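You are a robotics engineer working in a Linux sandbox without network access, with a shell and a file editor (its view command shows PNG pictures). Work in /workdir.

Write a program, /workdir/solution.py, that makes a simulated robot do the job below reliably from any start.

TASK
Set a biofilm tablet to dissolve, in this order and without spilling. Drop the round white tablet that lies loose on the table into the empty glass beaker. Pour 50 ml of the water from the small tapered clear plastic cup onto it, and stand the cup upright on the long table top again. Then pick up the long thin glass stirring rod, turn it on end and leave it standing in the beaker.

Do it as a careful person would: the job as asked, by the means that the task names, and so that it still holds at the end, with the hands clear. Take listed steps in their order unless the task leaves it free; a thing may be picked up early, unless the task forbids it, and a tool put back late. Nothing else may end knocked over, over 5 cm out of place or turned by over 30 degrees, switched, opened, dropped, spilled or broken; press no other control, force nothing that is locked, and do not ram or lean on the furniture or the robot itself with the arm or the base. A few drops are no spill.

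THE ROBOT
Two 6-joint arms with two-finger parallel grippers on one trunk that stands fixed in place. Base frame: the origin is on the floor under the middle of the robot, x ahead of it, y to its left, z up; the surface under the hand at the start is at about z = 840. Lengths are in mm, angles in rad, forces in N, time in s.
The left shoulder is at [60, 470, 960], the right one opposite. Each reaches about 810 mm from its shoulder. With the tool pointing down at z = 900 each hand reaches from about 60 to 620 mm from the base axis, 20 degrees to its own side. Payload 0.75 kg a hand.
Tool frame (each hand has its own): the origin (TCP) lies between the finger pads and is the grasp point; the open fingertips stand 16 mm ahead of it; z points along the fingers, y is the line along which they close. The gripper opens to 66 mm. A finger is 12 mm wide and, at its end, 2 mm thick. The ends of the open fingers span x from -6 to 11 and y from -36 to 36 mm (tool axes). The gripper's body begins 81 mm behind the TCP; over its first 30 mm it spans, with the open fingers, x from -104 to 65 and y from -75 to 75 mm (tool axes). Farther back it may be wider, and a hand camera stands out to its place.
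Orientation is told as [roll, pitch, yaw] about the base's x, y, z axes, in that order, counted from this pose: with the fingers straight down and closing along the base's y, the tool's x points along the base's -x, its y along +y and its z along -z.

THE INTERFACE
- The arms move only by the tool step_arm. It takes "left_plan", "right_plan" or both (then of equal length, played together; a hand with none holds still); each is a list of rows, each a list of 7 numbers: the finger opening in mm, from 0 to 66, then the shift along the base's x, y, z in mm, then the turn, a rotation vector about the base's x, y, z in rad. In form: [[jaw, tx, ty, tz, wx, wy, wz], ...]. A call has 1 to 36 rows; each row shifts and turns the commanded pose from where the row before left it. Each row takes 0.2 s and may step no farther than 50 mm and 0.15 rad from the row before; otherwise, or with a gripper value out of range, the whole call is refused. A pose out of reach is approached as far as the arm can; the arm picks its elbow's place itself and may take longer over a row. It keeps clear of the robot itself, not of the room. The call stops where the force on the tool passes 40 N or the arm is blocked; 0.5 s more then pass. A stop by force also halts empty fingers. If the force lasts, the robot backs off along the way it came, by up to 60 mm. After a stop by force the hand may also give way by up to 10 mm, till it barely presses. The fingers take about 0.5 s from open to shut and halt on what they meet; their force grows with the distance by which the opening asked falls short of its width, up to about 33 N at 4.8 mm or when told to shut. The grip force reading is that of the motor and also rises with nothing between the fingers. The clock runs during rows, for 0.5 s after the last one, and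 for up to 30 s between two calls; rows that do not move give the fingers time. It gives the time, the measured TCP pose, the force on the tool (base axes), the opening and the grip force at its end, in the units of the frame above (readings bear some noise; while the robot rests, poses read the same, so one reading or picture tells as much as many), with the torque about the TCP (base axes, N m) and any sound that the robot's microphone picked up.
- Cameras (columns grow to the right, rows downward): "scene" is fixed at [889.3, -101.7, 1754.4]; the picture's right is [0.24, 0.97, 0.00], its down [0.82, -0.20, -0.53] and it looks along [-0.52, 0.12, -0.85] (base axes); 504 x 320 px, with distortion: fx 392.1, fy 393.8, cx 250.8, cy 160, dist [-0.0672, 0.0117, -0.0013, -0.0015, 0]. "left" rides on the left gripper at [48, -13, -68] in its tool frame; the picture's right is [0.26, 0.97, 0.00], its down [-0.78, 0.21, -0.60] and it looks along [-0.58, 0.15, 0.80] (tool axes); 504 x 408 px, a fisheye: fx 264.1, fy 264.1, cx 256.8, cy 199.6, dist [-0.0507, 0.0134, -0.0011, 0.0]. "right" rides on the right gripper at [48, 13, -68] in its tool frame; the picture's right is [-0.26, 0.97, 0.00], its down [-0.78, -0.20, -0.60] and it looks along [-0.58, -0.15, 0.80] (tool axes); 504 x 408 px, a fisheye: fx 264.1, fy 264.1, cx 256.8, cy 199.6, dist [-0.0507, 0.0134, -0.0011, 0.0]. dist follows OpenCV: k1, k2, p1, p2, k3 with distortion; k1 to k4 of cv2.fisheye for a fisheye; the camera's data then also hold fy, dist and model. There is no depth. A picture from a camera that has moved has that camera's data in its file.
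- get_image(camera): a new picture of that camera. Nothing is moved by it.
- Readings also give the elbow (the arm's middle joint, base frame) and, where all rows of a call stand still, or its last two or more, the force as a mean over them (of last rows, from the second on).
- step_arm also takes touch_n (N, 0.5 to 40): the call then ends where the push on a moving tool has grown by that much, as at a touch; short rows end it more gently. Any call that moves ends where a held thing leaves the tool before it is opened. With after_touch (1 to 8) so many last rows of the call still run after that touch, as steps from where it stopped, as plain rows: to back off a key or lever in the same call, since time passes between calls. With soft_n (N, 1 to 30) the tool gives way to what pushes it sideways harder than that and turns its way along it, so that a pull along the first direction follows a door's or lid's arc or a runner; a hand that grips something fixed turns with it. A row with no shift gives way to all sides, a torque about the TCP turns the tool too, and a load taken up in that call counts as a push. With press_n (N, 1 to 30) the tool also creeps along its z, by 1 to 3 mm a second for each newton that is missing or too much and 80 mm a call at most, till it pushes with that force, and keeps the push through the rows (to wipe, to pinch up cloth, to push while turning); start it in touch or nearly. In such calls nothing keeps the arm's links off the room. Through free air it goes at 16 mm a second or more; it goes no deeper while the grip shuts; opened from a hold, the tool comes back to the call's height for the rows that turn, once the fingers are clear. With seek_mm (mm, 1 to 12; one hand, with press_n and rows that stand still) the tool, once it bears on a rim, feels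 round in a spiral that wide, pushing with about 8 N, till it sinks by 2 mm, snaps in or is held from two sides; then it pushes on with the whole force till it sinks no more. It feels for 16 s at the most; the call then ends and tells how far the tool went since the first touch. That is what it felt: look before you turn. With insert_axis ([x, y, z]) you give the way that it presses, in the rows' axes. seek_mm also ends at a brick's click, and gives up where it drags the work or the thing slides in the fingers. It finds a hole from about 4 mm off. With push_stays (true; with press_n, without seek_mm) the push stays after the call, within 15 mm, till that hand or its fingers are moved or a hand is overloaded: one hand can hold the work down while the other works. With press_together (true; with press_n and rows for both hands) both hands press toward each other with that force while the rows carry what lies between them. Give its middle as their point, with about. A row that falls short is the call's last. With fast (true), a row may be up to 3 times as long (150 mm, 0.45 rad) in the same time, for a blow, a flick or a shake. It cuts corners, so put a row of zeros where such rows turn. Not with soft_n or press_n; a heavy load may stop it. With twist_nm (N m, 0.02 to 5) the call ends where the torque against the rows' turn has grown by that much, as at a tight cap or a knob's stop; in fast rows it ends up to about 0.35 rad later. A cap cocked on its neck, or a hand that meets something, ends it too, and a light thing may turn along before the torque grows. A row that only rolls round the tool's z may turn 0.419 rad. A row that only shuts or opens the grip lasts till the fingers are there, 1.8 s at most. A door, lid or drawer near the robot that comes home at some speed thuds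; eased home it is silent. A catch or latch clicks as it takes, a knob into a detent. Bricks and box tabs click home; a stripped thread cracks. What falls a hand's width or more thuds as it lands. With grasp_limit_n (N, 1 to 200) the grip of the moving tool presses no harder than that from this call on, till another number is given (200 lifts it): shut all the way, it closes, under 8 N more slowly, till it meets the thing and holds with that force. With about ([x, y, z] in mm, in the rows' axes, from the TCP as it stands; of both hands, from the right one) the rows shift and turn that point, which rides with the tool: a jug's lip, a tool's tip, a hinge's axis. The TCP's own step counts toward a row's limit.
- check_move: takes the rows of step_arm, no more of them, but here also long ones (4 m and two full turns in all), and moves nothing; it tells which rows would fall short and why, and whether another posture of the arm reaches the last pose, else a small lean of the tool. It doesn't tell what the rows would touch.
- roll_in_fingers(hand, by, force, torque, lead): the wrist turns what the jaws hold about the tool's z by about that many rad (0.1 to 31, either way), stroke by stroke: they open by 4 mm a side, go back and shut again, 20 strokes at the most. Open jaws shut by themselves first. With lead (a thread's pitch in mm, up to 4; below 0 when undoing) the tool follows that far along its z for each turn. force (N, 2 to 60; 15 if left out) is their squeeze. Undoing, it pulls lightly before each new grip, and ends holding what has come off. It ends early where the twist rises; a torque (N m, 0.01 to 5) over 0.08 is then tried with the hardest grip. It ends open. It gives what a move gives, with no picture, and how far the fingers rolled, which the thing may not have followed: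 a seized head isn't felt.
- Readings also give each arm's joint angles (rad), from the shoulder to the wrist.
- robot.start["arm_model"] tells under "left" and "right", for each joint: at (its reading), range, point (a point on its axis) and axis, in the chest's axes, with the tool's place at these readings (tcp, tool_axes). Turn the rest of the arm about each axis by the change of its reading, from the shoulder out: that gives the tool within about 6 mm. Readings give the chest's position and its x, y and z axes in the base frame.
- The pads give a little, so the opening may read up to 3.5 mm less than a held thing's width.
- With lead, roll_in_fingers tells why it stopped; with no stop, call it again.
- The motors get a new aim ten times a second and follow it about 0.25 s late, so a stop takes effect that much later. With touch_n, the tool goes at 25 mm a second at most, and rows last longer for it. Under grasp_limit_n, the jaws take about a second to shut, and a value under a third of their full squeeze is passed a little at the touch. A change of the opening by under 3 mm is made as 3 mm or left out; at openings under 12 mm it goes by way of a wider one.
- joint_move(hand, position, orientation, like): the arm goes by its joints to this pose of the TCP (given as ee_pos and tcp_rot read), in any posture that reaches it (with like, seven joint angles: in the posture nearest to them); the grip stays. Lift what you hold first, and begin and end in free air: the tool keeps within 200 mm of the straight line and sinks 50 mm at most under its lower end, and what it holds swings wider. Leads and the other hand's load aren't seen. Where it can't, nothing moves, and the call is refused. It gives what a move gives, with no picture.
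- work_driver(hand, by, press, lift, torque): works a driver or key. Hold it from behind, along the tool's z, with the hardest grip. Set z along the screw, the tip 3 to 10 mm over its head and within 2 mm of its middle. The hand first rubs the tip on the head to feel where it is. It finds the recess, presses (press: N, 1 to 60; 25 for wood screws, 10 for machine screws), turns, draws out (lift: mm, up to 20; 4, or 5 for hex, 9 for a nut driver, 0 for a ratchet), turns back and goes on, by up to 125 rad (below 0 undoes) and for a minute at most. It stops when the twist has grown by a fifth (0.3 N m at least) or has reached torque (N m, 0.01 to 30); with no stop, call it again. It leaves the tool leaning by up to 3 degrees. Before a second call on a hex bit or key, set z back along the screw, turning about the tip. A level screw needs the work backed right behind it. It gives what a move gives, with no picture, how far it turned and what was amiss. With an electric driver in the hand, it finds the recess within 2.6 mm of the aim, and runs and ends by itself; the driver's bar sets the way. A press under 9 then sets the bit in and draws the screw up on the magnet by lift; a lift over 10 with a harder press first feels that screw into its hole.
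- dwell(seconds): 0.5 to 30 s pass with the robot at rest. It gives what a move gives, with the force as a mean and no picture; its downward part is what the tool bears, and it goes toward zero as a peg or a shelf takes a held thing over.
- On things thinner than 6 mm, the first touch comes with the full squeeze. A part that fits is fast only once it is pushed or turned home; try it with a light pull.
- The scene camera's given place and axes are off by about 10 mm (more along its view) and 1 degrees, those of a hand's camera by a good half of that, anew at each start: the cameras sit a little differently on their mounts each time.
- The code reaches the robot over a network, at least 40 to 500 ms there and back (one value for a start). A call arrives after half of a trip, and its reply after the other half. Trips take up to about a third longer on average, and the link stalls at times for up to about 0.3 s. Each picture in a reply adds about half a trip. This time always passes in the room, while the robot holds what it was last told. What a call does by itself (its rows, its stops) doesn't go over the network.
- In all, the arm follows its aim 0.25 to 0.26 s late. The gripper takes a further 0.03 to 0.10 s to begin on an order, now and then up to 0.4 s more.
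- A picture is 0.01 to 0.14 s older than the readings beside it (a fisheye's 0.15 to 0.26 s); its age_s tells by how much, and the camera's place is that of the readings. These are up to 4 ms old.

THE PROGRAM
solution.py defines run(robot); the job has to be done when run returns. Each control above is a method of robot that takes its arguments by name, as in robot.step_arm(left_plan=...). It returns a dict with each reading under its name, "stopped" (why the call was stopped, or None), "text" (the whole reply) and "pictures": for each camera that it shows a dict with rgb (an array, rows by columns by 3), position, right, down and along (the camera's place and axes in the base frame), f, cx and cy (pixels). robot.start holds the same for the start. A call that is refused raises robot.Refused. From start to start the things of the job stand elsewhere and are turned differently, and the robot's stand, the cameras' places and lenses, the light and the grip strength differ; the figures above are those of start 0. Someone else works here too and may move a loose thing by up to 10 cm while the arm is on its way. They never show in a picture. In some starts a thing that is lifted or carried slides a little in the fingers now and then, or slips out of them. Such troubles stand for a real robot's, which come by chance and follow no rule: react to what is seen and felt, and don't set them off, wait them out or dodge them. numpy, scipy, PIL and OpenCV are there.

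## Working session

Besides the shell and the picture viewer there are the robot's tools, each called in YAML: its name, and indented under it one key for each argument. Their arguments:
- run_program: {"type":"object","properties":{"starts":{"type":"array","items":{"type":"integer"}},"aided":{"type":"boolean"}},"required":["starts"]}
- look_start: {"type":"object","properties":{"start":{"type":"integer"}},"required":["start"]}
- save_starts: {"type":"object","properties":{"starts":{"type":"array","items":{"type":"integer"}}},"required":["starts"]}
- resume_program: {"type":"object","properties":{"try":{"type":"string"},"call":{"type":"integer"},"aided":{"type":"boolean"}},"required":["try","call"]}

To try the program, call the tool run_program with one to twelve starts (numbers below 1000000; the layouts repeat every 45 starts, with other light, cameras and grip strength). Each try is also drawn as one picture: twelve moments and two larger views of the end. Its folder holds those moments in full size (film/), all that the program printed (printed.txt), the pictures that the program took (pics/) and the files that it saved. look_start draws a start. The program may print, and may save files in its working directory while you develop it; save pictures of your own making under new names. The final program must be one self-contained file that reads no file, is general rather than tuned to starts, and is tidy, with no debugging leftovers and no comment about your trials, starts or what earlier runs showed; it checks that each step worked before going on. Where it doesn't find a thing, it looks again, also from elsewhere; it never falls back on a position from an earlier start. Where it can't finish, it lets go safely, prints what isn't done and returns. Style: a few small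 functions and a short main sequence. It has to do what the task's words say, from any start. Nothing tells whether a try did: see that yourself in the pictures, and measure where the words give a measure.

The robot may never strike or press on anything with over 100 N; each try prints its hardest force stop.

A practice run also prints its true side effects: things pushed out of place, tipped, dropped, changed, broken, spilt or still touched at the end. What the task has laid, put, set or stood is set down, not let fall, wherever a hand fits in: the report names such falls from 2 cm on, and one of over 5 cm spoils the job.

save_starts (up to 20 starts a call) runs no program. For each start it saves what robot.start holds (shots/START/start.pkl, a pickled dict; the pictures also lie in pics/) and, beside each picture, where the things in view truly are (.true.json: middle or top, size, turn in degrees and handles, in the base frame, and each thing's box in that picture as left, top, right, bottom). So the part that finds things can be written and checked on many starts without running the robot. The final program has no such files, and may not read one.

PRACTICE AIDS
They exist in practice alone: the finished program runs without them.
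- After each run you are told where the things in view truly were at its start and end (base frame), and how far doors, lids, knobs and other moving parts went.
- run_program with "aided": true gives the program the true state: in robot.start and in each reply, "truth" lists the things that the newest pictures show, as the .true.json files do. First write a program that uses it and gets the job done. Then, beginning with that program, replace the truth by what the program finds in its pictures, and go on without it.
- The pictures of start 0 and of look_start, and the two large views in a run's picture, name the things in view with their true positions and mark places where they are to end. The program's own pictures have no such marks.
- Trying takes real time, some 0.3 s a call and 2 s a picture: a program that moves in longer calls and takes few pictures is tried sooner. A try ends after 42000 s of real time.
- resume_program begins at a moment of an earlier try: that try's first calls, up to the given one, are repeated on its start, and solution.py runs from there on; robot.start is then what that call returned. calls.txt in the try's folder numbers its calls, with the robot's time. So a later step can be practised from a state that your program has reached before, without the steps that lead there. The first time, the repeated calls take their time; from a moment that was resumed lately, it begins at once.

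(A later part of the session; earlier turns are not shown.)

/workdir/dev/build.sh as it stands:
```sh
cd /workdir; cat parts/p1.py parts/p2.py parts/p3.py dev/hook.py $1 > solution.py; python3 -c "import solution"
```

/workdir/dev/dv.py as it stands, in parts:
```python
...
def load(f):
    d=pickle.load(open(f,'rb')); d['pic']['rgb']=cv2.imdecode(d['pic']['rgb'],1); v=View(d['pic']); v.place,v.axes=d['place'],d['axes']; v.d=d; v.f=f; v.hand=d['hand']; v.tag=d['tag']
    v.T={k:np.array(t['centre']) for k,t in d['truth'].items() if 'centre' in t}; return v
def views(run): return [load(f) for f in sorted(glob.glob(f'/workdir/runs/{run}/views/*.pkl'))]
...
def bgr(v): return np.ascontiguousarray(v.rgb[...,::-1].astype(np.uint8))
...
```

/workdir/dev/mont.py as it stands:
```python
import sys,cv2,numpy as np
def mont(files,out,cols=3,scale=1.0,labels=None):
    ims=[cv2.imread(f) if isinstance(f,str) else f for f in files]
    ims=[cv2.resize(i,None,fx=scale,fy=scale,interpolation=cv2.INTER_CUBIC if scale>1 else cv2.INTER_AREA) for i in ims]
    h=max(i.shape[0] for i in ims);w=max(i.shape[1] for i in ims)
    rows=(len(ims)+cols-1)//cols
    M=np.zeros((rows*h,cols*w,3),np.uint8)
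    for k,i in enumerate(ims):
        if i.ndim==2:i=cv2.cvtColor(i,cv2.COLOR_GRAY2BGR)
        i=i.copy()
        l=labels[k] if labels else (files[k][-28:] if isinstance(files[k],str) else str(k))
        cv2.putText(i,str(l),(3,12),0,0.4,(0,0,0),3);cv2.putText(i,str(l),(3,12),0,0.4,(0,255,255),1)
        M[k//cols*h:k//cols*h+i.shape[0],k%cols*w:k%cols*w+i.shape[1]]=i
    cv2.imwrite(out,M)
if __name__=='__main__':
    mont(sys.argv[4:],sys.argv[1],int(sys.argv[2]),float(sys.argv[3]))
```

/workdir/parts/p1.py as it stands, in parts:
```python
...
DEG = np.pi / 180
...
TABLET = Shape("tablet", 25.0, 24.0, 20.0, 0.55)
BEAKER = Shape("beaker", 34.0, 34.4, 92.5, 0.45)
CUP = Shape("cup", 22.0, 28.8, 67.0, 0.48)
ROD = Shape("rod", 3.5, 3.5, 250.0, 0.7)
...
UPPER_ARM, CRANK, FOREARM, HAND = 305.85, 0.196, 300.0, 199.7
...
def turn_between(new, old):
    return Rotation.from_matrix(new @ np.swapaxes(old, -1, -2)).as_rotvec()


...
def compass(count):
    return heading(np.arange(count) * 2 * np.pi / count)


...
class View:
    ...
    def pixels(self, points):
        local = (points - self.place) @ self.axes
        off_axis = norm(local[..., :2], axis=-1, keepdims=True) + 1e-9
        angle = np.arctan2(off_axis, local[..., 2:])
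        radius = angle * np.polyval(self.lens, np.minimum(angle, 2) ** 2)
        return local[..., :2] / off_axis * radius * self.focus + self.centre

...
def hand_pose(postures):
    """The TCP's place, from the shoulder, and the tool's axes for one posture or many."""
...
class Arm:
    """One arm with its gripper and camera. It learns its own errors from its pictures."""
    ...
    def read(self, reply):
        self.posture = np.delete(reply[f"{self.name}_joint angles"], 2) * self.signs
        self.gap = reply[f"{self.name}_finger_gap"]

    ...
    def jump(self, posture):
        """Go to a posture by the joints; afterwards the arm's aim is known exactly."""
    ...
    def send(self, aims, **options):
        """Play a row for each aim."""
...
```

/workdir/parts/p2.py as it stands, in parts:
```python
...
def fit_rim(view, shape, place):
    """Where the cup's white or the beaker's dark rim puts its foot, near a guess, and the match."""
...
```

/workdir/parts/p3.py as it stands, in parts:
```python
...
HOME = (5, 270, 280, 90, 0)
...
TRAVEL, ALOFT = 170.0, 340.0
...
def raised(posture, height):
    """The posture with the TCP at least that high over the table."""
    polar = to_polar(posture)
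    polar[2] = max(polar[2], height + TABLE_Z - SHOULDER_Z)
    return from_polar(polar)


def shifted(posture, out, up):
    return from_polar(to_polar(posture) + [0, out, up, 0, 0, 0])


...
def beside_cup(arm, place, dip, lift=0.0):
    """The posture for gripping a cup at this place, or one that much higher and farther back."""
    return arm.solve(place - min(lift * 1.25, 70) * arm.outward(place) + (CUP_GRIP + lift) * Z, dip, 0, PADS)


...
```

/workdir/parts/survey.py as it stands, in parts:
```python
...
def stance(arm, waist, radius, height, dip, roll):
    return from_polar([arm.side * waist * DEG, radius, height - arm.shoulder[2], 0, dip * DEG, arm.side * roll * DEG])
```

```bash
cd /workdir; grep '!!' runs/027_start6/log.txt | grep stopped | sed 's/\[.stops so far.*row/row/; s/(right hand).*one.\]//' ; cat > dev/t4.py <<'E'
exec(open('/workdir/dev/dv.py').read())
import re
rows=[]
for l in open('runs/027_start6/log.txt'):
    if '!!' not in l or 'stopped' in l: continue
    m=re.findall(r'\[([-\d. ]+)\]',l)
    if len(m)<2: continue
    rows.append((l.split()[2],np.array(m[-2].split(),float)*DEG,np.array(m[-1].split(),float)))
def jac(q):
    P,A=hand_pose(q+np.r_[np.zeros((1,6)),1e-5*np.eye(6)])
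    return np.c_[(P[1:]-P[0])/1e3,turn_between(A[1:],A[0])].T/1e-5
seen=set()
for n,q,F in rows:
    key=(n,*np.round(q/DEG/4).astype(int))
    if key in seen: continue
    seen.add(key)
    J=jac(q); wrist=J[:3].copy()
    # torque about the wrist centre axes if the force acted at the wrist centre
    q0=q.copy(); P,A=hand_pose(q); 
    def wc(q): P,A=hand_pose(q); return P-HAND*A[...,2]
    W=wc(q+np.r_[np.zeros((1,6)),1e-5*np.eye(6)]); Jw=(W[1:]-W[0]).T/1e-5/1e3
    print(n[0],q/DEG,F,'%.0f'%norm(F),'tau',np.round(Jw.T@F,2)[:3].tolist())
E
python3 dev/t4.py; grep -h "^ *[0-9.]* grip" runs/02[5-7]*/log.txt | awk -F'[][]' '{split($2,a," "); printf "%.0f ", sqrt(a[1]^2+a[2]^2+a[3]^2)}'
```

```text
 145.9    !! right row 4  [43.8 41.5 42.4  1.  66.   6. ] [-23.8 -23.9  -9.8]
 147.8    !! right row 7  [48.1 41.6 41.3  1.  62.6  6.1] [-22.  -25.4 -11.4]
 234.3    !! right row 3  [48.5 41.7 43.9  0.7 60.2  6.5] [-16.6 -18.9  -8.9]
 320.8    !! right row 3  [48.8 41.4 43.9  0.9 59.4  6.4] [-20.1 -22.5 -10.1]
 463.4    !! right row 4  [43.9 42.5 39.1  1.  68.6  5.9] [-25.5 -24.6 -11.7]
 465.1    !! right row 6  [47.7 41.5 41.5  1.2 62.9  5.7] [-21.9 -25.2 -10.3]
 550.8    !! right row 1  [48.9 41.3 44.1  0.5 59.7  6.4] [-17.1 -19.6  -9.3]
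 696.8    !! right row 4  [43.6 41.6 41.7  1.2 66.5  5.8] [-25.2 -23.4 -10.3]
 698.6    !! right row 7  [48.1 42.  40.5  1.  63.1  6.3] [-20.9 -22.9 -10.2]
 785.8    !! right row 3  [49.1 41.7 43.9  0.7 59.3  6.5] [-13.5 -15.9  -7.9]
r [36.  40.2 41.1  1.  69.2  6.2] [13.4 10.4 -2.1] 17 tau [0.29, 5.13, 1.39]
r [  4.9 -15.7  92.8   0.  101.5  -0.2] [13.6  1.8  7.4] 16 tau [0.17, 3.11, -1.25]
r [  4.9 -15.7  95.1   0.1 101.   -0.2] [ 3.9 -0.5  8.2] 9 tau [-0.23, -0.84, -2.21]
l [-10.1 -16.   97.4  -0.1  98.5 -10. ] [13.1 -1.6  8.5] 16 tau [0.2, 2.3, -1.93]
l [-55.   17.2  60.8   0.1 101.6 -55. ] [-10.3  17.6 -11.2] 23 tau [0.73, -1.82, 2.02]
l [-45.1  29.1  50.3   0.1  80.6 -20.2] [-17.5  17.   -8.7] 26 tau [-0.2, -2.75, 1.22]
l [-20.   16.3  60.8  -0.2  98.1  40.3] [19.9 -8.   7.6] 23 tau [-0.31, 3.95, -0.79]
l [-38.   -8.6 112.1  -0.2  41.6  55.4] [13.2 -7.5  3.2] 16 tau [0.68, 2.56, -1.99]
l [-30.1 -18.  125.1   0.1  32.6 -60.2] [10.9 -7.   2.9] 13 tau [-0.15, 2.06, -1.97]
l [ -5.1 -16.2  95.   -0.  100.8  -0.1] [-10.5  -0.6 -10.5] 15 tau [-0.41, -0.96, 2.48]
r [  9.9 -16.1  97.7   0.   98.5  10. ] [14.9  0.8  8.5] 17 tau [-0.48, 2.86, -1.87]
r [ 55.   17.3  61.1   0.  101.6  55. ] [-11.8 -18.4 -13.8] 26 tau [-0.39, -1.11, 2.74]
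r [45.1 29.4 50.2 -0.1 80.2 20. ] [-3.3 -2.4  1. ] 4 tau [0.32, -1.65, -0.51]
r [ 20.2  16.4  61.4  -0.1  97.7 -39.7] [23.4  9.1  9.7] 27 tau [0.2, 4.17, -1.25]
r [ 37.9  -8.5 112.2   0.1  41.2 -55.2] [12.4 10.5  3.7] 17 tau [0.2, 2.67, -2.23]
r [ 30.  -17.8 125.3   0.1  32.3  60. ] [12.9  8.3  2.6] 16 tau [0.19, 2.62, -2.13]
r [47.7 42.4 41.7  0.8 63.1  6.4] [23.6 24.8  6.7] 35 tau [-0.42, 3.61, -0.94]
r [36.  40.8 38.9  1.  70.3  5.9] [-1.5 -1.5 -9.9] 10 tau [-0.18, 4.8, 2.81]
r [  4.9 -15.4  91.5   0.  102.6  -0.2] [13.5  2.5  7.3] 16 tau [0.36, 3.19, -1.14]
l [ -9.8 -16.5  97.6  -0.2  98.4 -10. ] [13.  -1.   8.5] 16 tau [0.33, 2.28, -1.92]
l [-37.9  -8.8 112.3  -0.5  41.5  55.4] [13.  -9.2  3.1] 16 tau [0.22, 2.8, -2.02]
r [ 38.2  -8.7 112.2  -0.3  41.4 -54.8] [14.6 11.1  3.3] 19 tau [-0.09, 3.31, -2.25]
r [36.1 40.6 39.6  0.9 69.7  5.6] [ 4.3  3.  -7.4] 9 tau [-0.06, 5.23, 2.46]
l [-19.9  16.2  61.2  -0.2  98.   40.5] [11.6 -5.3  1.5] 13 tau [-0.45, 3.63, 0.39]
l [-30.4 -18.2 125.5   1.   32.1 -60.8] [11.  -7.4  1.8] 13 tau [-0.2, 2.39, -1.7]
r [ 20.2  16.6  60.8  -0.2  98.1 -39.8] [20.7  9.   7. ] 24 tau [0.57, 4.52, -0.57]
r [ 30.1 -17.9 125.3   0.1  32.4  59.9] [11.1  6.1  2.5] 13 tau [-0.07, 2.08, -1.85]
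r [47.6 42.5 42.3  1.  62.8  6. ] [27.  29.   5.7] 40 tau [-0.21, 5.14, -0.63]
r [54.7 40.5 49.8  0.3 44.1  6.9] [17.7 25.4  2.8] 31 tau [0.13, 4.3, -0.89]
r [54.9 46.3 63.9 -0.2 24.3  6.9] [4.2 3.9 6.1] 8 tau [-0.64, -2.95, -2.3]
r [54.7 47.6 64.6  0.1 21.9  7.1] [-13.1 -18.2   3.1] 23 tau [0.09, -2.68, 1.68]
r [54.7 31.6 61.3  0.7 48.6  6.7] [17.9 23.7  4.9] 30 tau [-0.46, 3.72, -1.92]
r [54.9 42.4 58.8  0.3 32.6  6.4] [2.9 4.7 6.7] 9 tau [0.18, -2.94, -2.29]
r [54.9 45.9 61.3  0.8 26.6  6.1] [2.6 3.8 7. ] 8 tau [0.03, -3.45, -2.41]
r [54.9 46.6 66.1  1.  21.1  5.9] [3.  5.5 6.1] 9 tau [0.38, -2.97, -2.41]
r [54.8 46.6 66.2  1.  21.   6. ] [0.4 1.8 5. ] 5 tau [0.38, -2.6, -1.58]
r [55.  39.6 52.2  0.  42.5  7. ] [ -1.3  -3.8 -10.2] 11 tau [-0.6, 4.77, 3.09]
r [44.7 43.5 36.1  1.1 71.6  5.8] [-23.6 -22.5  -9.8] 34 tau [0.33, -2.18, 1.13]
l [-55.1  17.6  60.1   0.1 102.2 -54.7] [-10.3  17.5 -10.7] 23 tau [0.69, -2.0, 1.84]
r [48.9 41.5 43.8  0.6 59.6  6.3] [25.4 29.   6.7] 39 tau [-0.04, 4.45, -1.06]
r [ 10.  -16.1  97.9   0.   98.4  10.1] [14.5  1.   8.1] 17 tau [-0.42, 2.83, -1.79]
r [ 55.2  17.5  60.6  -0.3 102.1  55.2] [-11.9 -19.1 -13.1] 26 tau [-0.5, -1.65, 2.46]
r [54.9 47.6 64.2  1.  22.3  5.7] [13.5 19.2  2.2] 24 tau [-0.0, -0.09, -3.23]
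r [54.8 30.6 62.5  0.7 48.1  6.6] [17.2 23.8  3.2] 30 tau [-0.17, 4.6, -1.44]
r [55.  42.3 46.5  0.2 45.2  6.2] [-19.2 -28.9  -9.2] 36 tau [-0.46, -1.5, 2.54]
r [55.  43.4 56.6  0.5 34.   6.2] [2.7 4.7 6.8] 9 tau [0.26, -3.03, -2.29]
r [55.  46.6 59.9  0.8 27.6  6.3] [2.  1.9 6.5] 7 tau [-0.3, -3.34, -2.1]
r [ 10.1 -16.2  97.9   0.   98.4  10.2] [13.9  1.9  8.9] 17 tau [-0.15, 2.47, -2.03]
7 14 5 11 9 8 13 8 14 4 11 7 12 7 9 5 10 14 3 16 6 14 7 9 23 21 8 10 9 14 6 5 7 17 10 13 
```

```bash
cd /workdir; cat > dev/fr.py <<'E'

import re
def run(robot):
    for name in ('left','right'):
        a=Arm(robot,name); out=[]
        def at(e,lean=62): 
            e=e*DEG; s=lean*DEG-(e-CRANK)/2-CRANK
            return np.array([a.side*10*DEG,s,e,0,30*DEG-s-e+np.pi/2,0])
        for lean,rate in((62,1.5),(78,1.5),(70,5)):
            a.jump(at(100,lean)); a.send([at(e,lean) for e in np.linspace(97,80,5)])
            f0=norm(a.force); E=np.arange(80-rate,33,-rate)
            try: a.send([at(e,lean) for e in E]); out.append('f80 %.0f none %.0f'%(f0,norm(a.force)))
            except Trouble as t: out.append('f80 %.0f stop e%.0f'%(f0,E[int(re.search(r'row (\d+)',str(t)).group(1))-1]))
        a.jump(at(80,70)); a.jump(at(36,70)); out.append('jump e%.0f %.0f'%(a.posture[2]/DEG,norm(a.force)))
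        E=np.arange(37.5,80,1.5)
        try: a.aim=a.posture; a.send([at(e,70) for e in E]); out.append('back ok')
        except Trouble as t: out.append('back stop e%.0f'%E[int(re.search(r'row (\d+)',str(t)).group(1))-1])
        a.jump(stance(a,*HOME))
        print(name[0],' | '.join(out))
E
sh dev/build.sh dev/fr.py
```

```text
(no output)
```

run_program:
  starts: [6,0,44,24,28,5]

```text
start 6: the program crashed; ended at 63 s after 21 calls; force stops 1, the hardest at 40 N; side effects: none; picture: runs/028_start6/film.png
truly, at the start (base frame, mm): pool tablet middle [401.0, 38.0, 850.0], turned -135.0 degrees; lab beaker middle [604.0, -68.0, 887.0], turned -34.0 degrees; dosing cup middle [585.0, 131.0, 874.0], turned 34.0 degrees; patio table top [590.0, -350.0, 840.0], turned -90.0 degrees; stirring rod middle [459.0, -391.0, 843.0], turned -19.0 degrees; cleaning cloth middle [703.0, 433.0, 843.0], its own corners [[610.0, 530.0, 843.0], [604.0, 346.0, 843.0], [790.0, 339.0, 843.0], [795.0, 523.0, 843.0]], 100% lying open
truly, at the end (base frame, mm): pool tablet middle [401.0, 38.0, 850.0], turned -135.0 degrees; lab beaker middle [604.0, -68.0, 887.0], turned -34.0 degrees; dosing cup middle [585.0, 131.0, 874.0], turned 34.0 degrees; patio table top [590.0, -350.0, 840.0], turned -90.0 degrees; stirring rod middle [459.0, -391.0, 843.0], turned -19.0 degrees; tile sample middle [750.0, -350.0, 849.0], turned -88.0 degrees; sponge middle [880.0, -530.0, 856.0]; concrete sample middle [750.0, -130.0, 852.0], turned -92.0 degrees; sample cell middle [550.0, -462.0, 872.0], turned -90.0 degrees; sample cell middle [562.0, -500.0, 872.0], turned -90.0 degrees; enzyme cleaner bottle middle [1145.0, -377.0, 949.0], turned -94.0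 degrees; bottle cap middle [1145.0, -377.0, 1051.0], turned -94.0 degrees; tablet pail middle [1112.0, -73.0, 930.0], turned -90.0 degrees; biofilm remover jug middle [1203.0, -250.0, 938.0], turned -90.0 degrees; pail lid middle [1112.0, -73.0, 1015.0], turned -90.0 degrees; jug cap middle [1203.0, -211.0, 1028.0], turned -90.0 degrees
l f80 18 none 34 | f80 20 none 34 | f80 20 none 34 | jump e37 35 | back ok
Traceback (most recent call last):
  File "solution.py", line 1221, in run
    a.jump(at(100,lean)); a.send([at(e,lean) for e in np.linspace(97,80,5)])
                          ~~~~~~^^^^^^^^^^^^^^^^^^^^^^^^^^^^^^^^^^^^^^^^^^^^
  File "solution.py", line 416, in send
    raise Trouble(f"the {self.name} arm stopped: {reply['stopped'] or 'out of reach'}")
<run_path>.Trouble: the right arm stopped: out of reach

start 0: the program ran to its end; ended at 84 s after 26 calls; force stops 0; side effects: none; picture: runs/028_start0/film.png
truly, at the start (base frame, mm): pool tablet middle [407.0, 48.0, 850.0], turned -115.0 degrees; lab beaker middle [568.0, 139.0, 887.0], turned 52.0 degrees; dosing cup middle [483.0, 304.0, 874.0], turned -11.0 degrees; patio table top [590.0, -350.0, 840.0], turned -90.0 degrees; stirring rod middle [374.0, -256.0, 843.0], turned 114.0 degrees; sample cell middle [550.0, -324.0, 872.0], turned -90.0 degrees
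truly, at the end (base frame, mm): pool tablet middle [407.0, 48.0, 850.0], turned -115.0 degrees; lab beaker middle [568.0, 139.0, 887.0], turned 52.0 degrees; dosing cup middle [483.0, 304.0, 874.0], turned -11.0 degrees; patio table top [590.0, -350.0, 840.0], turned -90.0 degrees; stirring rod middle [374.0, -256.0, 843.0], turned 114.0 degrees; sample cell middle [562.0, -362.0, 872.0], turned -90.0 degrees; sample cell middle [574.0, -400.0, 872.0], turned -90.0 degrees; sample cell middle [550.0, -324.0, 872.0], turned -90.0 degrees; grout brush middle [314.0, -759.0, 848.0], turned -90.0 degrees
truly, parts that move: meter hood turns from 0 (shut) to 105 (open) degrees: -0 at the start, -0 to -0 on the way, -0 at the end
l f80 18 none 30 | f80 17 none 32 | f80 19 none 31 | jump e37 30 | back ok
r f80 19 none 35 | f80 19 none 37 | f80 19 none 34 | jump e37 35 | back ok

start 44: the program crashed; ended at 63 s after 21 calls; force stops 1, the hardest at 40 N; side effects: none; picture: runs/028_start44/film.png
truly, at the start (base frame, mm): pool tablet middle [340.0, 101.0, 850.0], turned -166.0 degrees; lab beaker middle [593.0, -138.0, 887.0], turned 47.0 degrees; dosing cup middle [594.0, 219.0, 874.0], turned -5.0 degrees; patio table top [590.0, -300.0, 840.0], turned -90.0 degrees; stirring rod middle [403.0, -265.0, 843.0], turned 60.0 degrees; sample cell middle [604.0, -380.0, 872.0], turned -90.0 degrees
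truly, at the end (base frame, mm): pool tablet middle [340.0, 101.0, 850.0], turned -166.0 degrees; lab beaker middle [593.0, -138.0, 887.0], turned 47.0 degrees; dosing cup middle [594.0, 219.0, 874.0], turned -5.0 degrees; stirring rod middle [403.0, -265.0, 843.0], turned 60.0 degrees; tile sample middle [750.0, -300.0, 849.0], turned -88.0 degrees; sponge middle [880.0, -480.0, 856.0]; sample cell middle [616.0, -418.0, 872.0], turned -90.0 degrees; sample cell middle [604.0, -380.0, 872.0], turned -90.0 degrees; sample cell middle [628.0, -456.0, 872.0], turned -90.0 degrees; concrete sample middle [750.0, -80.0, 852.0], turned -92.0 degrees; enzyme cleaner bottle middle [1145.0, -327.0, 949.0], turned -94.0 degrees; bottle cap middle [1145.0, -327.0, 1051.0], turned -94.0 degrees; scrubbing brush middle [860.0, -697.0, 882.0], turned -90.0 degrees; biofilm remover jug middle [1203.0, -200.0, 938.0], turned -90.0 degrees; tablet pail middle [1112.0, -23.0, 930.0], turned -90.0 degrees; jug cap middle [1203.0, -161.0, 1028.0], turned -90.0 degrees
truly, parts that move: meter hood turns from 0 (shut) to 105 (open) degrees: -0 at the start, -0 to -0 on the way, -0 at the end
l f80 18 none 32 | f80 18 none 34 | f80 19 none 33 | jump e37 31 | back ok
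Traceback (most recent call last):
  File "solution.py", line 1221, in run
    a.jump(at(100,lean)); a.send([at(e,lean) for e in np.linspace(97,80,5)])
                          ~~~~~~^^^^^^^^^^^^^^^^^^^^^^^^^^^^^^^^^^^^^^^^^^^^
  File "solution.py", line 416, in send
    raise Trouble(f"the {self.name} arm stopped: {reply['stopped'] or 'out of reach'}")
<run_path>.Trouble: the right arm stopped: out of reach

start 24: the program ran to its end; ended at 90 s after 26 calls; force stops 0; side effects: none; picture: runs/028_start24/film.png
truly, at the start (base frame, mm): pool tablet middle [384.0, 72.0, 850.0], turned 49.0 degrees; lab beaker middle [506.0, 79.0, 887.0], turned 131.0 degrees; dosing cup middle [516.0, 201.0, 874.0], turned 97.0 degrees; patio table top [590.0, -300.0, 840.0], turned -90.0 degrees; stirring rod middle [447.0, -134.0, 843.0], turned -156.0 degrees
truly, at the end (base frame, mm): pool tablet middle [384.0, 72.0, 850.0], turned 49.0 degrees; lab beaker middle [506.0, 79.0, 887.0], turned 131.0 degrees; dosing cup middle [516.0, 201.0, 874.0], turned 97.0 degrees; patio table top [590.0, -300.0, 840.0], turned -90.0 degrees; stirring rod middle [447.0, -134.0, 843.0], turned -156.0 degrees; sample cell middle [588.0, -380.0, 872.0], turned -90.0 degrees; sample cell middle [600.0, -418.0, 872.0], turned -90.0 degrees; grout brush middle [314.0, -709.0, 848.0], turned -90.0 degrees; sample cell middle [612.0, -456.0, 872.0], turned -90.0 degrees
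l f80 20 none 37 | f80 21 none 37 | f80 20 none 36 | jump e36 20 | back ok
r f80 17 none 31 | f80 18 none 32 | f80 17 none 31 | jump e37 31 | back ok

start 28: the program ran to its end; ended at 79 s after 26 calls; force stops 0; side effects: none; picture: runs/028_start28/film.png
truly, at the start (base frame, mm): pool tablet middle [400.0, 122.0, 850.0], turned 121.0 degrees; lab beaker middle [508.0, 62.0, 887.0], turned 68.0 degrees; dosing cup middle [461.0, 246.0, 874.0], turned 22.0 degrees; patio table top [590.0, -350.0, 840.0], turned -90.0 degrees; stirring rod middle [382.0, -114.0, 843.0], turned 154.0 degrees; sample cell middle [550.0, -317.0, 872.0], turned -90.0 degrees; sample cell middle [562.0, -355.0, 872.0], turned -90.0 degrees; sample cell middle [574.0, -393.0, 872.0], turned -90.0 degrees
truly, at the end (base frame, mm): pool tablet middle [400.0, 122.0, 850.0], turned 121.0 degrees; lab beaker middle [508.0, 62.0, 887.0], turned 68.0 degrees; dosing cup middle [461.0, 246.0, 874.0], turned 22.0 degrees; patio table top [590.0, -350.0, 840.0], turned -90.0 degrees; stirring rod middle [382.0, -114.0, 843.0], turned 154.0 degrees; sample cell middle [562.0, -355.0, 872.0], turned -90.0 degrees; sample cell middle [574.0, -393.0, 872.0], turned -90.0 degrees; sample cell middle [550.0, -317.0, 872.0], turned -90.0 degrees; grout brush middle [314.0, -759.0, 848.0], turned -90.0 degrees
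l f80 19 none 34 | f80 19 none 34 | f80 19 none 32 | jump e37 33 | back ok
r f80 19 none 33 | f80 19 none 33 | f80 18 none 32 | jump e37 33 | back ok

start 5: the program ran to its end; ended at 81 s after 26 calls; force stops 0; side effects: none; picture: runs/028_start5/film.png
truly, at the start (base frame, mm): pool tablet middle [342.0, 122.0, 850.0], turned 34.0 degrees; lab beaker middle [483.0, 162.0, 887.0], turned 27.0 degrees; dosing cup middle [543.0, 318.0, 874.0], turned -117.0 degrees; patio table top [590.0, -250.0, 840.0], turned -90.0 degrees; stirring rod middle [380.0, -113.0, 843.0], turned -125.0 degrees; sample cell middle [550.0, -278.0, 872.0], turned -90.0 degrees
truly, at the end (base frame, mm): pool tablet middle [342.0, 122.0, 850.0], turned 34.0 degrees; lab beaker middle [483.0, 162.0, 887.0], turned 27.0 degrees; dosing cup middle [543.0, 318.0, 874.0], turned -117.0 degrees; patio table top [590.0, -250.0, 840.0], turned -90.0 degrees; stirring rod middle [380.0, -113.0, 843.0], turned -125.0 degrees; grout brush middle [314.0, -659.0, 848.0], turned -90.0 degrees; sample cell middle [574.0, -354.0, 872.0], turned -90.0 degrees; sample cell middle [562.0, -316.0, 872.0], turned -90.0 degrees; sample cell middle [550.0, -278.0, 872.0], turned -90.0 degrees; power key middle [560.0, -682.0, 878.0], slid to -0.0 (shut 0.0, open 2.0)
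truly, parts that move: power key slides from 0 (shut) to 2 (open) mm: -0 at the start, -0 to -0 on the way, -0 at the end
l f80 18 none 32 | f80 17 none 33 | f80 17 none 32 | jump e37 31 | back ok
r f80 19 none 36 | f80 19 none 35 | f80 20 none 35 | jump e37 36 | back ok
```

```bash
cd /workdir; for s in 6 44; do cut -c1-420 runs/028_start$s/log.txt; tail -8 runs/028_start$s/calls.txt; done
```

```text
  61.8    !! right ['stops so far: 1, the hardest at 40 N', 'stopped (right hand): the force on the tool passed its limit at 40 N (the readings are from after the stop); the commanded pose is now the measured one'] [10.  53.3 42.  -0.4 28.2  0.3] [-34.2  -5.2  -2.5]
  62.9    !! right ['right hand out of reach, approached as far as the arm can: row 2 (row 2: joint 2 at its end (1 is at the shoulder); short by 7.0 mm and 0.0 rad)', 'stops so far: 1, the hardest at 40 N'] [10.  65.9 16.8 -0.4 41.3  0.3] [-17.8  -2.3  -0.8]
  62.9 TROUBLE the right arm stopped: out of reach
14 41.7 s joint_move
15 43.2 s step_arm
16 50.2 s step_arm
17 52.3 s joint_move
18 53.8 s step_arm
19 60.6 s step_arm
20 61.8 s joint_move
21 62.9 s step_arm
  62.0    !! right ['stops so far: 1, the hardest at 40 N', 'stopped (right hand): the force on the tool passed its limit at 40 N (the readings are from after the stop); the commanded pose is now the measured one'] [10.  53.6 41.7  0.2 28.8 -0.4] [-32.5  -6.1  -2.9]
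  62.9    !! right ['right hand out of reach, approached as far as the arm can: row 2 (row 2: joint 2 at its end (1 is at the shoulder); short by 7.0 mm and 0.0 rad)', 'stops so far: 1, the hardest at 40 N'] [10.  67.4 13.6  0.3 43.3 -0.5] [-8.7 -1.7  1.8]
  62.9 TROUBLE the right arm stopped: out of reach
14 42.1 s joint_move
15 43.7 s step_arm
16 50.4 s step_arm
17 52.5 s joint_move
18 54.0 s step_arm
19 60.8 s step_arm
20 62.0 s joint_move
21 62.9 s step_arm
```

```bash
cd /workdir; rm -f v/*.png; python3 - <<'E'
exec(open('/workdir/dev/dv.py').read())
def g(r,i): return load(f'runs/{r}/views/{i:03d}.pkl')
S=[g('027_start44',71),g('027_start44',72),g('026_start28',34),g('026_start24',39)]
for r in('027_start8','027_start0'):
    S+=[v for v in views(r) if v.tag[0]=='bring' and v.tag[1]=='stand_rod'][:1]
ims=[]
for v in S:
    im=bgr(v); P=v.d['places'].get('beaker'); print(v.f,v.d['posture']/DEG,v.d['gap'],fit_rim(v,BEAKER,P)[1],v.at(v.clear,P+BEAKER.top*compass(72)+BEAKER.height*Z).mean())
    for u in v.pixels(P+BEAKER.top*compass(12)+BEAKER.height*Z): cv2.circle(im,tuple(np.round(u).astype(int).tolist()),1,(0,255,0),-1)
    ims.append(im)
mont(ims,'v/a.png',3,1,[v.f[-22:] for v in S])
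E
```

```text
runs/027_start44/views/071.pkl [41.8 28.4 63.2 -0.5 59.  -6.4] 5.5 0.5779701 1.0
runs/027_start44/views/072.pkl [ 36.3  18.3  98.6   0.3 -16.7 165.9] 5.9 0.0 0.027777778
runs/026_start28/views/034.pkl [ 50.9  28.1  82.5  -2.3  -9.9 172.4] 5.9 0.37229165 0.1708001
runs/026_start24/views/039.pkl [  47.5   32.5   75.5   -1.    -5.5 -165.5] 5.9 0.79139227 0.13928144
/workdir/runs/027_start8/views/034.pkl [ 40.5  16.3 102.    0.8 -14.7 168.6] 5.9 0.0 0.0
/workdir/runs/027_start0/views/039.pkl [ 52.2  44.8  59.6  -1.1 -10.3 166.5] 5.9 0.66725 0.263435
```

View /workdir/v/a.png

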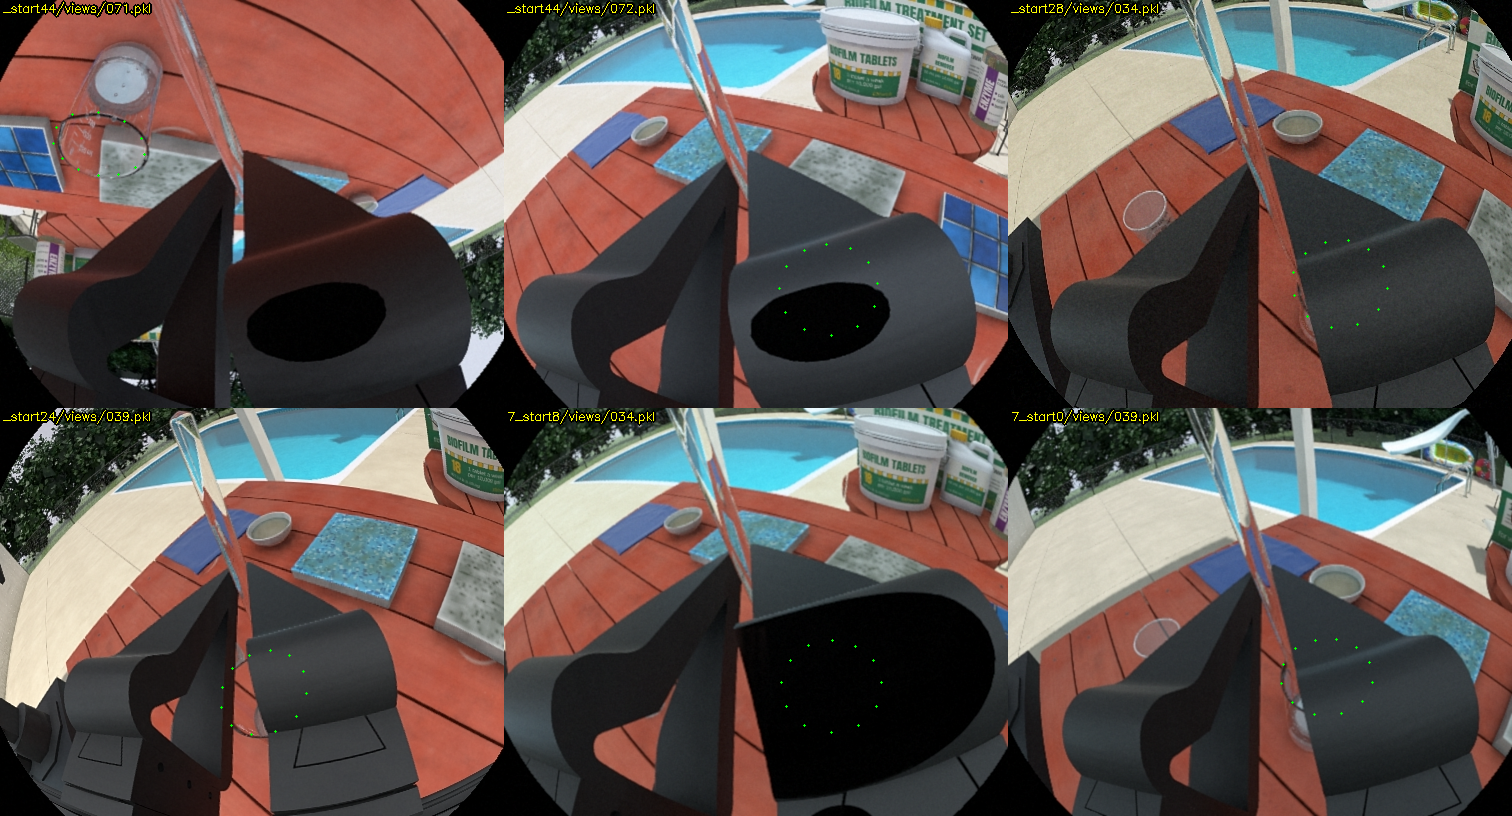

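```bash
cd /workdir; awk '$2>288 && $2<345' runs/027_start44/calls.txt | tr '\n' ';'; cat >> dev/dv.py <<'E'
def arm_of(v):
    class R: start=pickle.load(open('/workdir/shots/0/start.pkl','rb'))
    a=Arm(R,v.hand); d=v.d; a.errors,a.drift,a.mount,a.posture,a.aim,a.seam_x=d['errors'],d['drift'],d['mount'],d['posture'],d['aim'],d['seam_x']
    a.places={{'cup':CUP,'beaker':BEAKER,'tablet':TABLET,'rod':ROD}[k]:p for k,p in d['places'].items()}; return a
E
python3 - <<'E'
exec(open('/workdir/dev/dv.py').read())
np.set_printoptions(precision=2)
v=load('runs/027_start44/views/040.pkl'); a=arm_of(v); print(a.errors[:12]/DEG, a.posture/DEG,a.aim/DEG)
up=beside_cup(a,a.places[CUP],40*DEG); down=beside_cup(a,np.array([380,0,840.]),40*DEG)
for q in (up,raised(up,TRAVEL),raised(down,TRAVEL),shifted(down,0,15),down): print(q/DEG)
for i in (37,38,39,40,41): w=load(f'runs/027_start44/views/{i:03d}.pkl'); print(i,w.hand,w.d['posture']/DEG,w.d['aim']/DEG)
E
```

```text
121 290.0 s step_arm;122 292.2 s step_arm;123 295.5 s step_arm;124 300.3 s step_arm;125 303.3 s step_arm;126 305.6 s step_arm;127 307.8 s step_arm;128 310.3 s step_arm;129 312.3 s step_arm;130 314.1 s step_arm;131 316.8 s step_arm;132 319.8 s step_arm;133 321.9 s step_arm;134 323.9 s step_arm;135 325.9 s step_arm;136 328.0 s step_arm;137 329.6 s step_arm;138 336.9 s step_arm;139 337.8 s joint_move;140 343.0 s step_arm;141 343.1 s get_image;[-0.92  0.38  0.54  2.7   1.91 -1.8  -0.18 -0.7   0.17 -0.04 -0.1  -0.58] [-24.69  14.09 111.73   0.52   1.78  -1.38] [-24.76  13.9  111.    -0.01   1.48  -0.82]
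[-24.53  26.38 101.28  -0.     0.2   -0.47]
[-24.53  16.21  93.04  -0.    18.61  -0.47]
[-54.77  14.26  95.94  -0.    17.63  -0.44]
[-54.77  23.05 103.52  -0.     1.26  -0.44]
[-54.77  24.77 104.15  -0.    -1.09  -0.44]
37 left [-48.87  36.1   57.52  -0.52  36.33  -0.92] [-49.05  35.8   56.57  -0.42  35.96  -0.88]
38 left [-24.69  31.8   53.23  -2.01  78.09   0.97] [-24.38  29.2   52.65  -2.25  78.12   0.99]
39 left [-24.52   7.91 113.62  -1.38   5.9    0.97] [-24.75   7.63 113.62  -0.04   5.75  -0.42]
40 left [-24.69  14.09 111.73   0.52   1.78  -1.38] [-24.76  13.9  111.    -0.01   1.48  -0.82]
41 right [32.49 27.5  64.29 -0.57 58.61 -6.3 ] [32.63 27.26 63.14 -0.55 58.37 -6.34]
```

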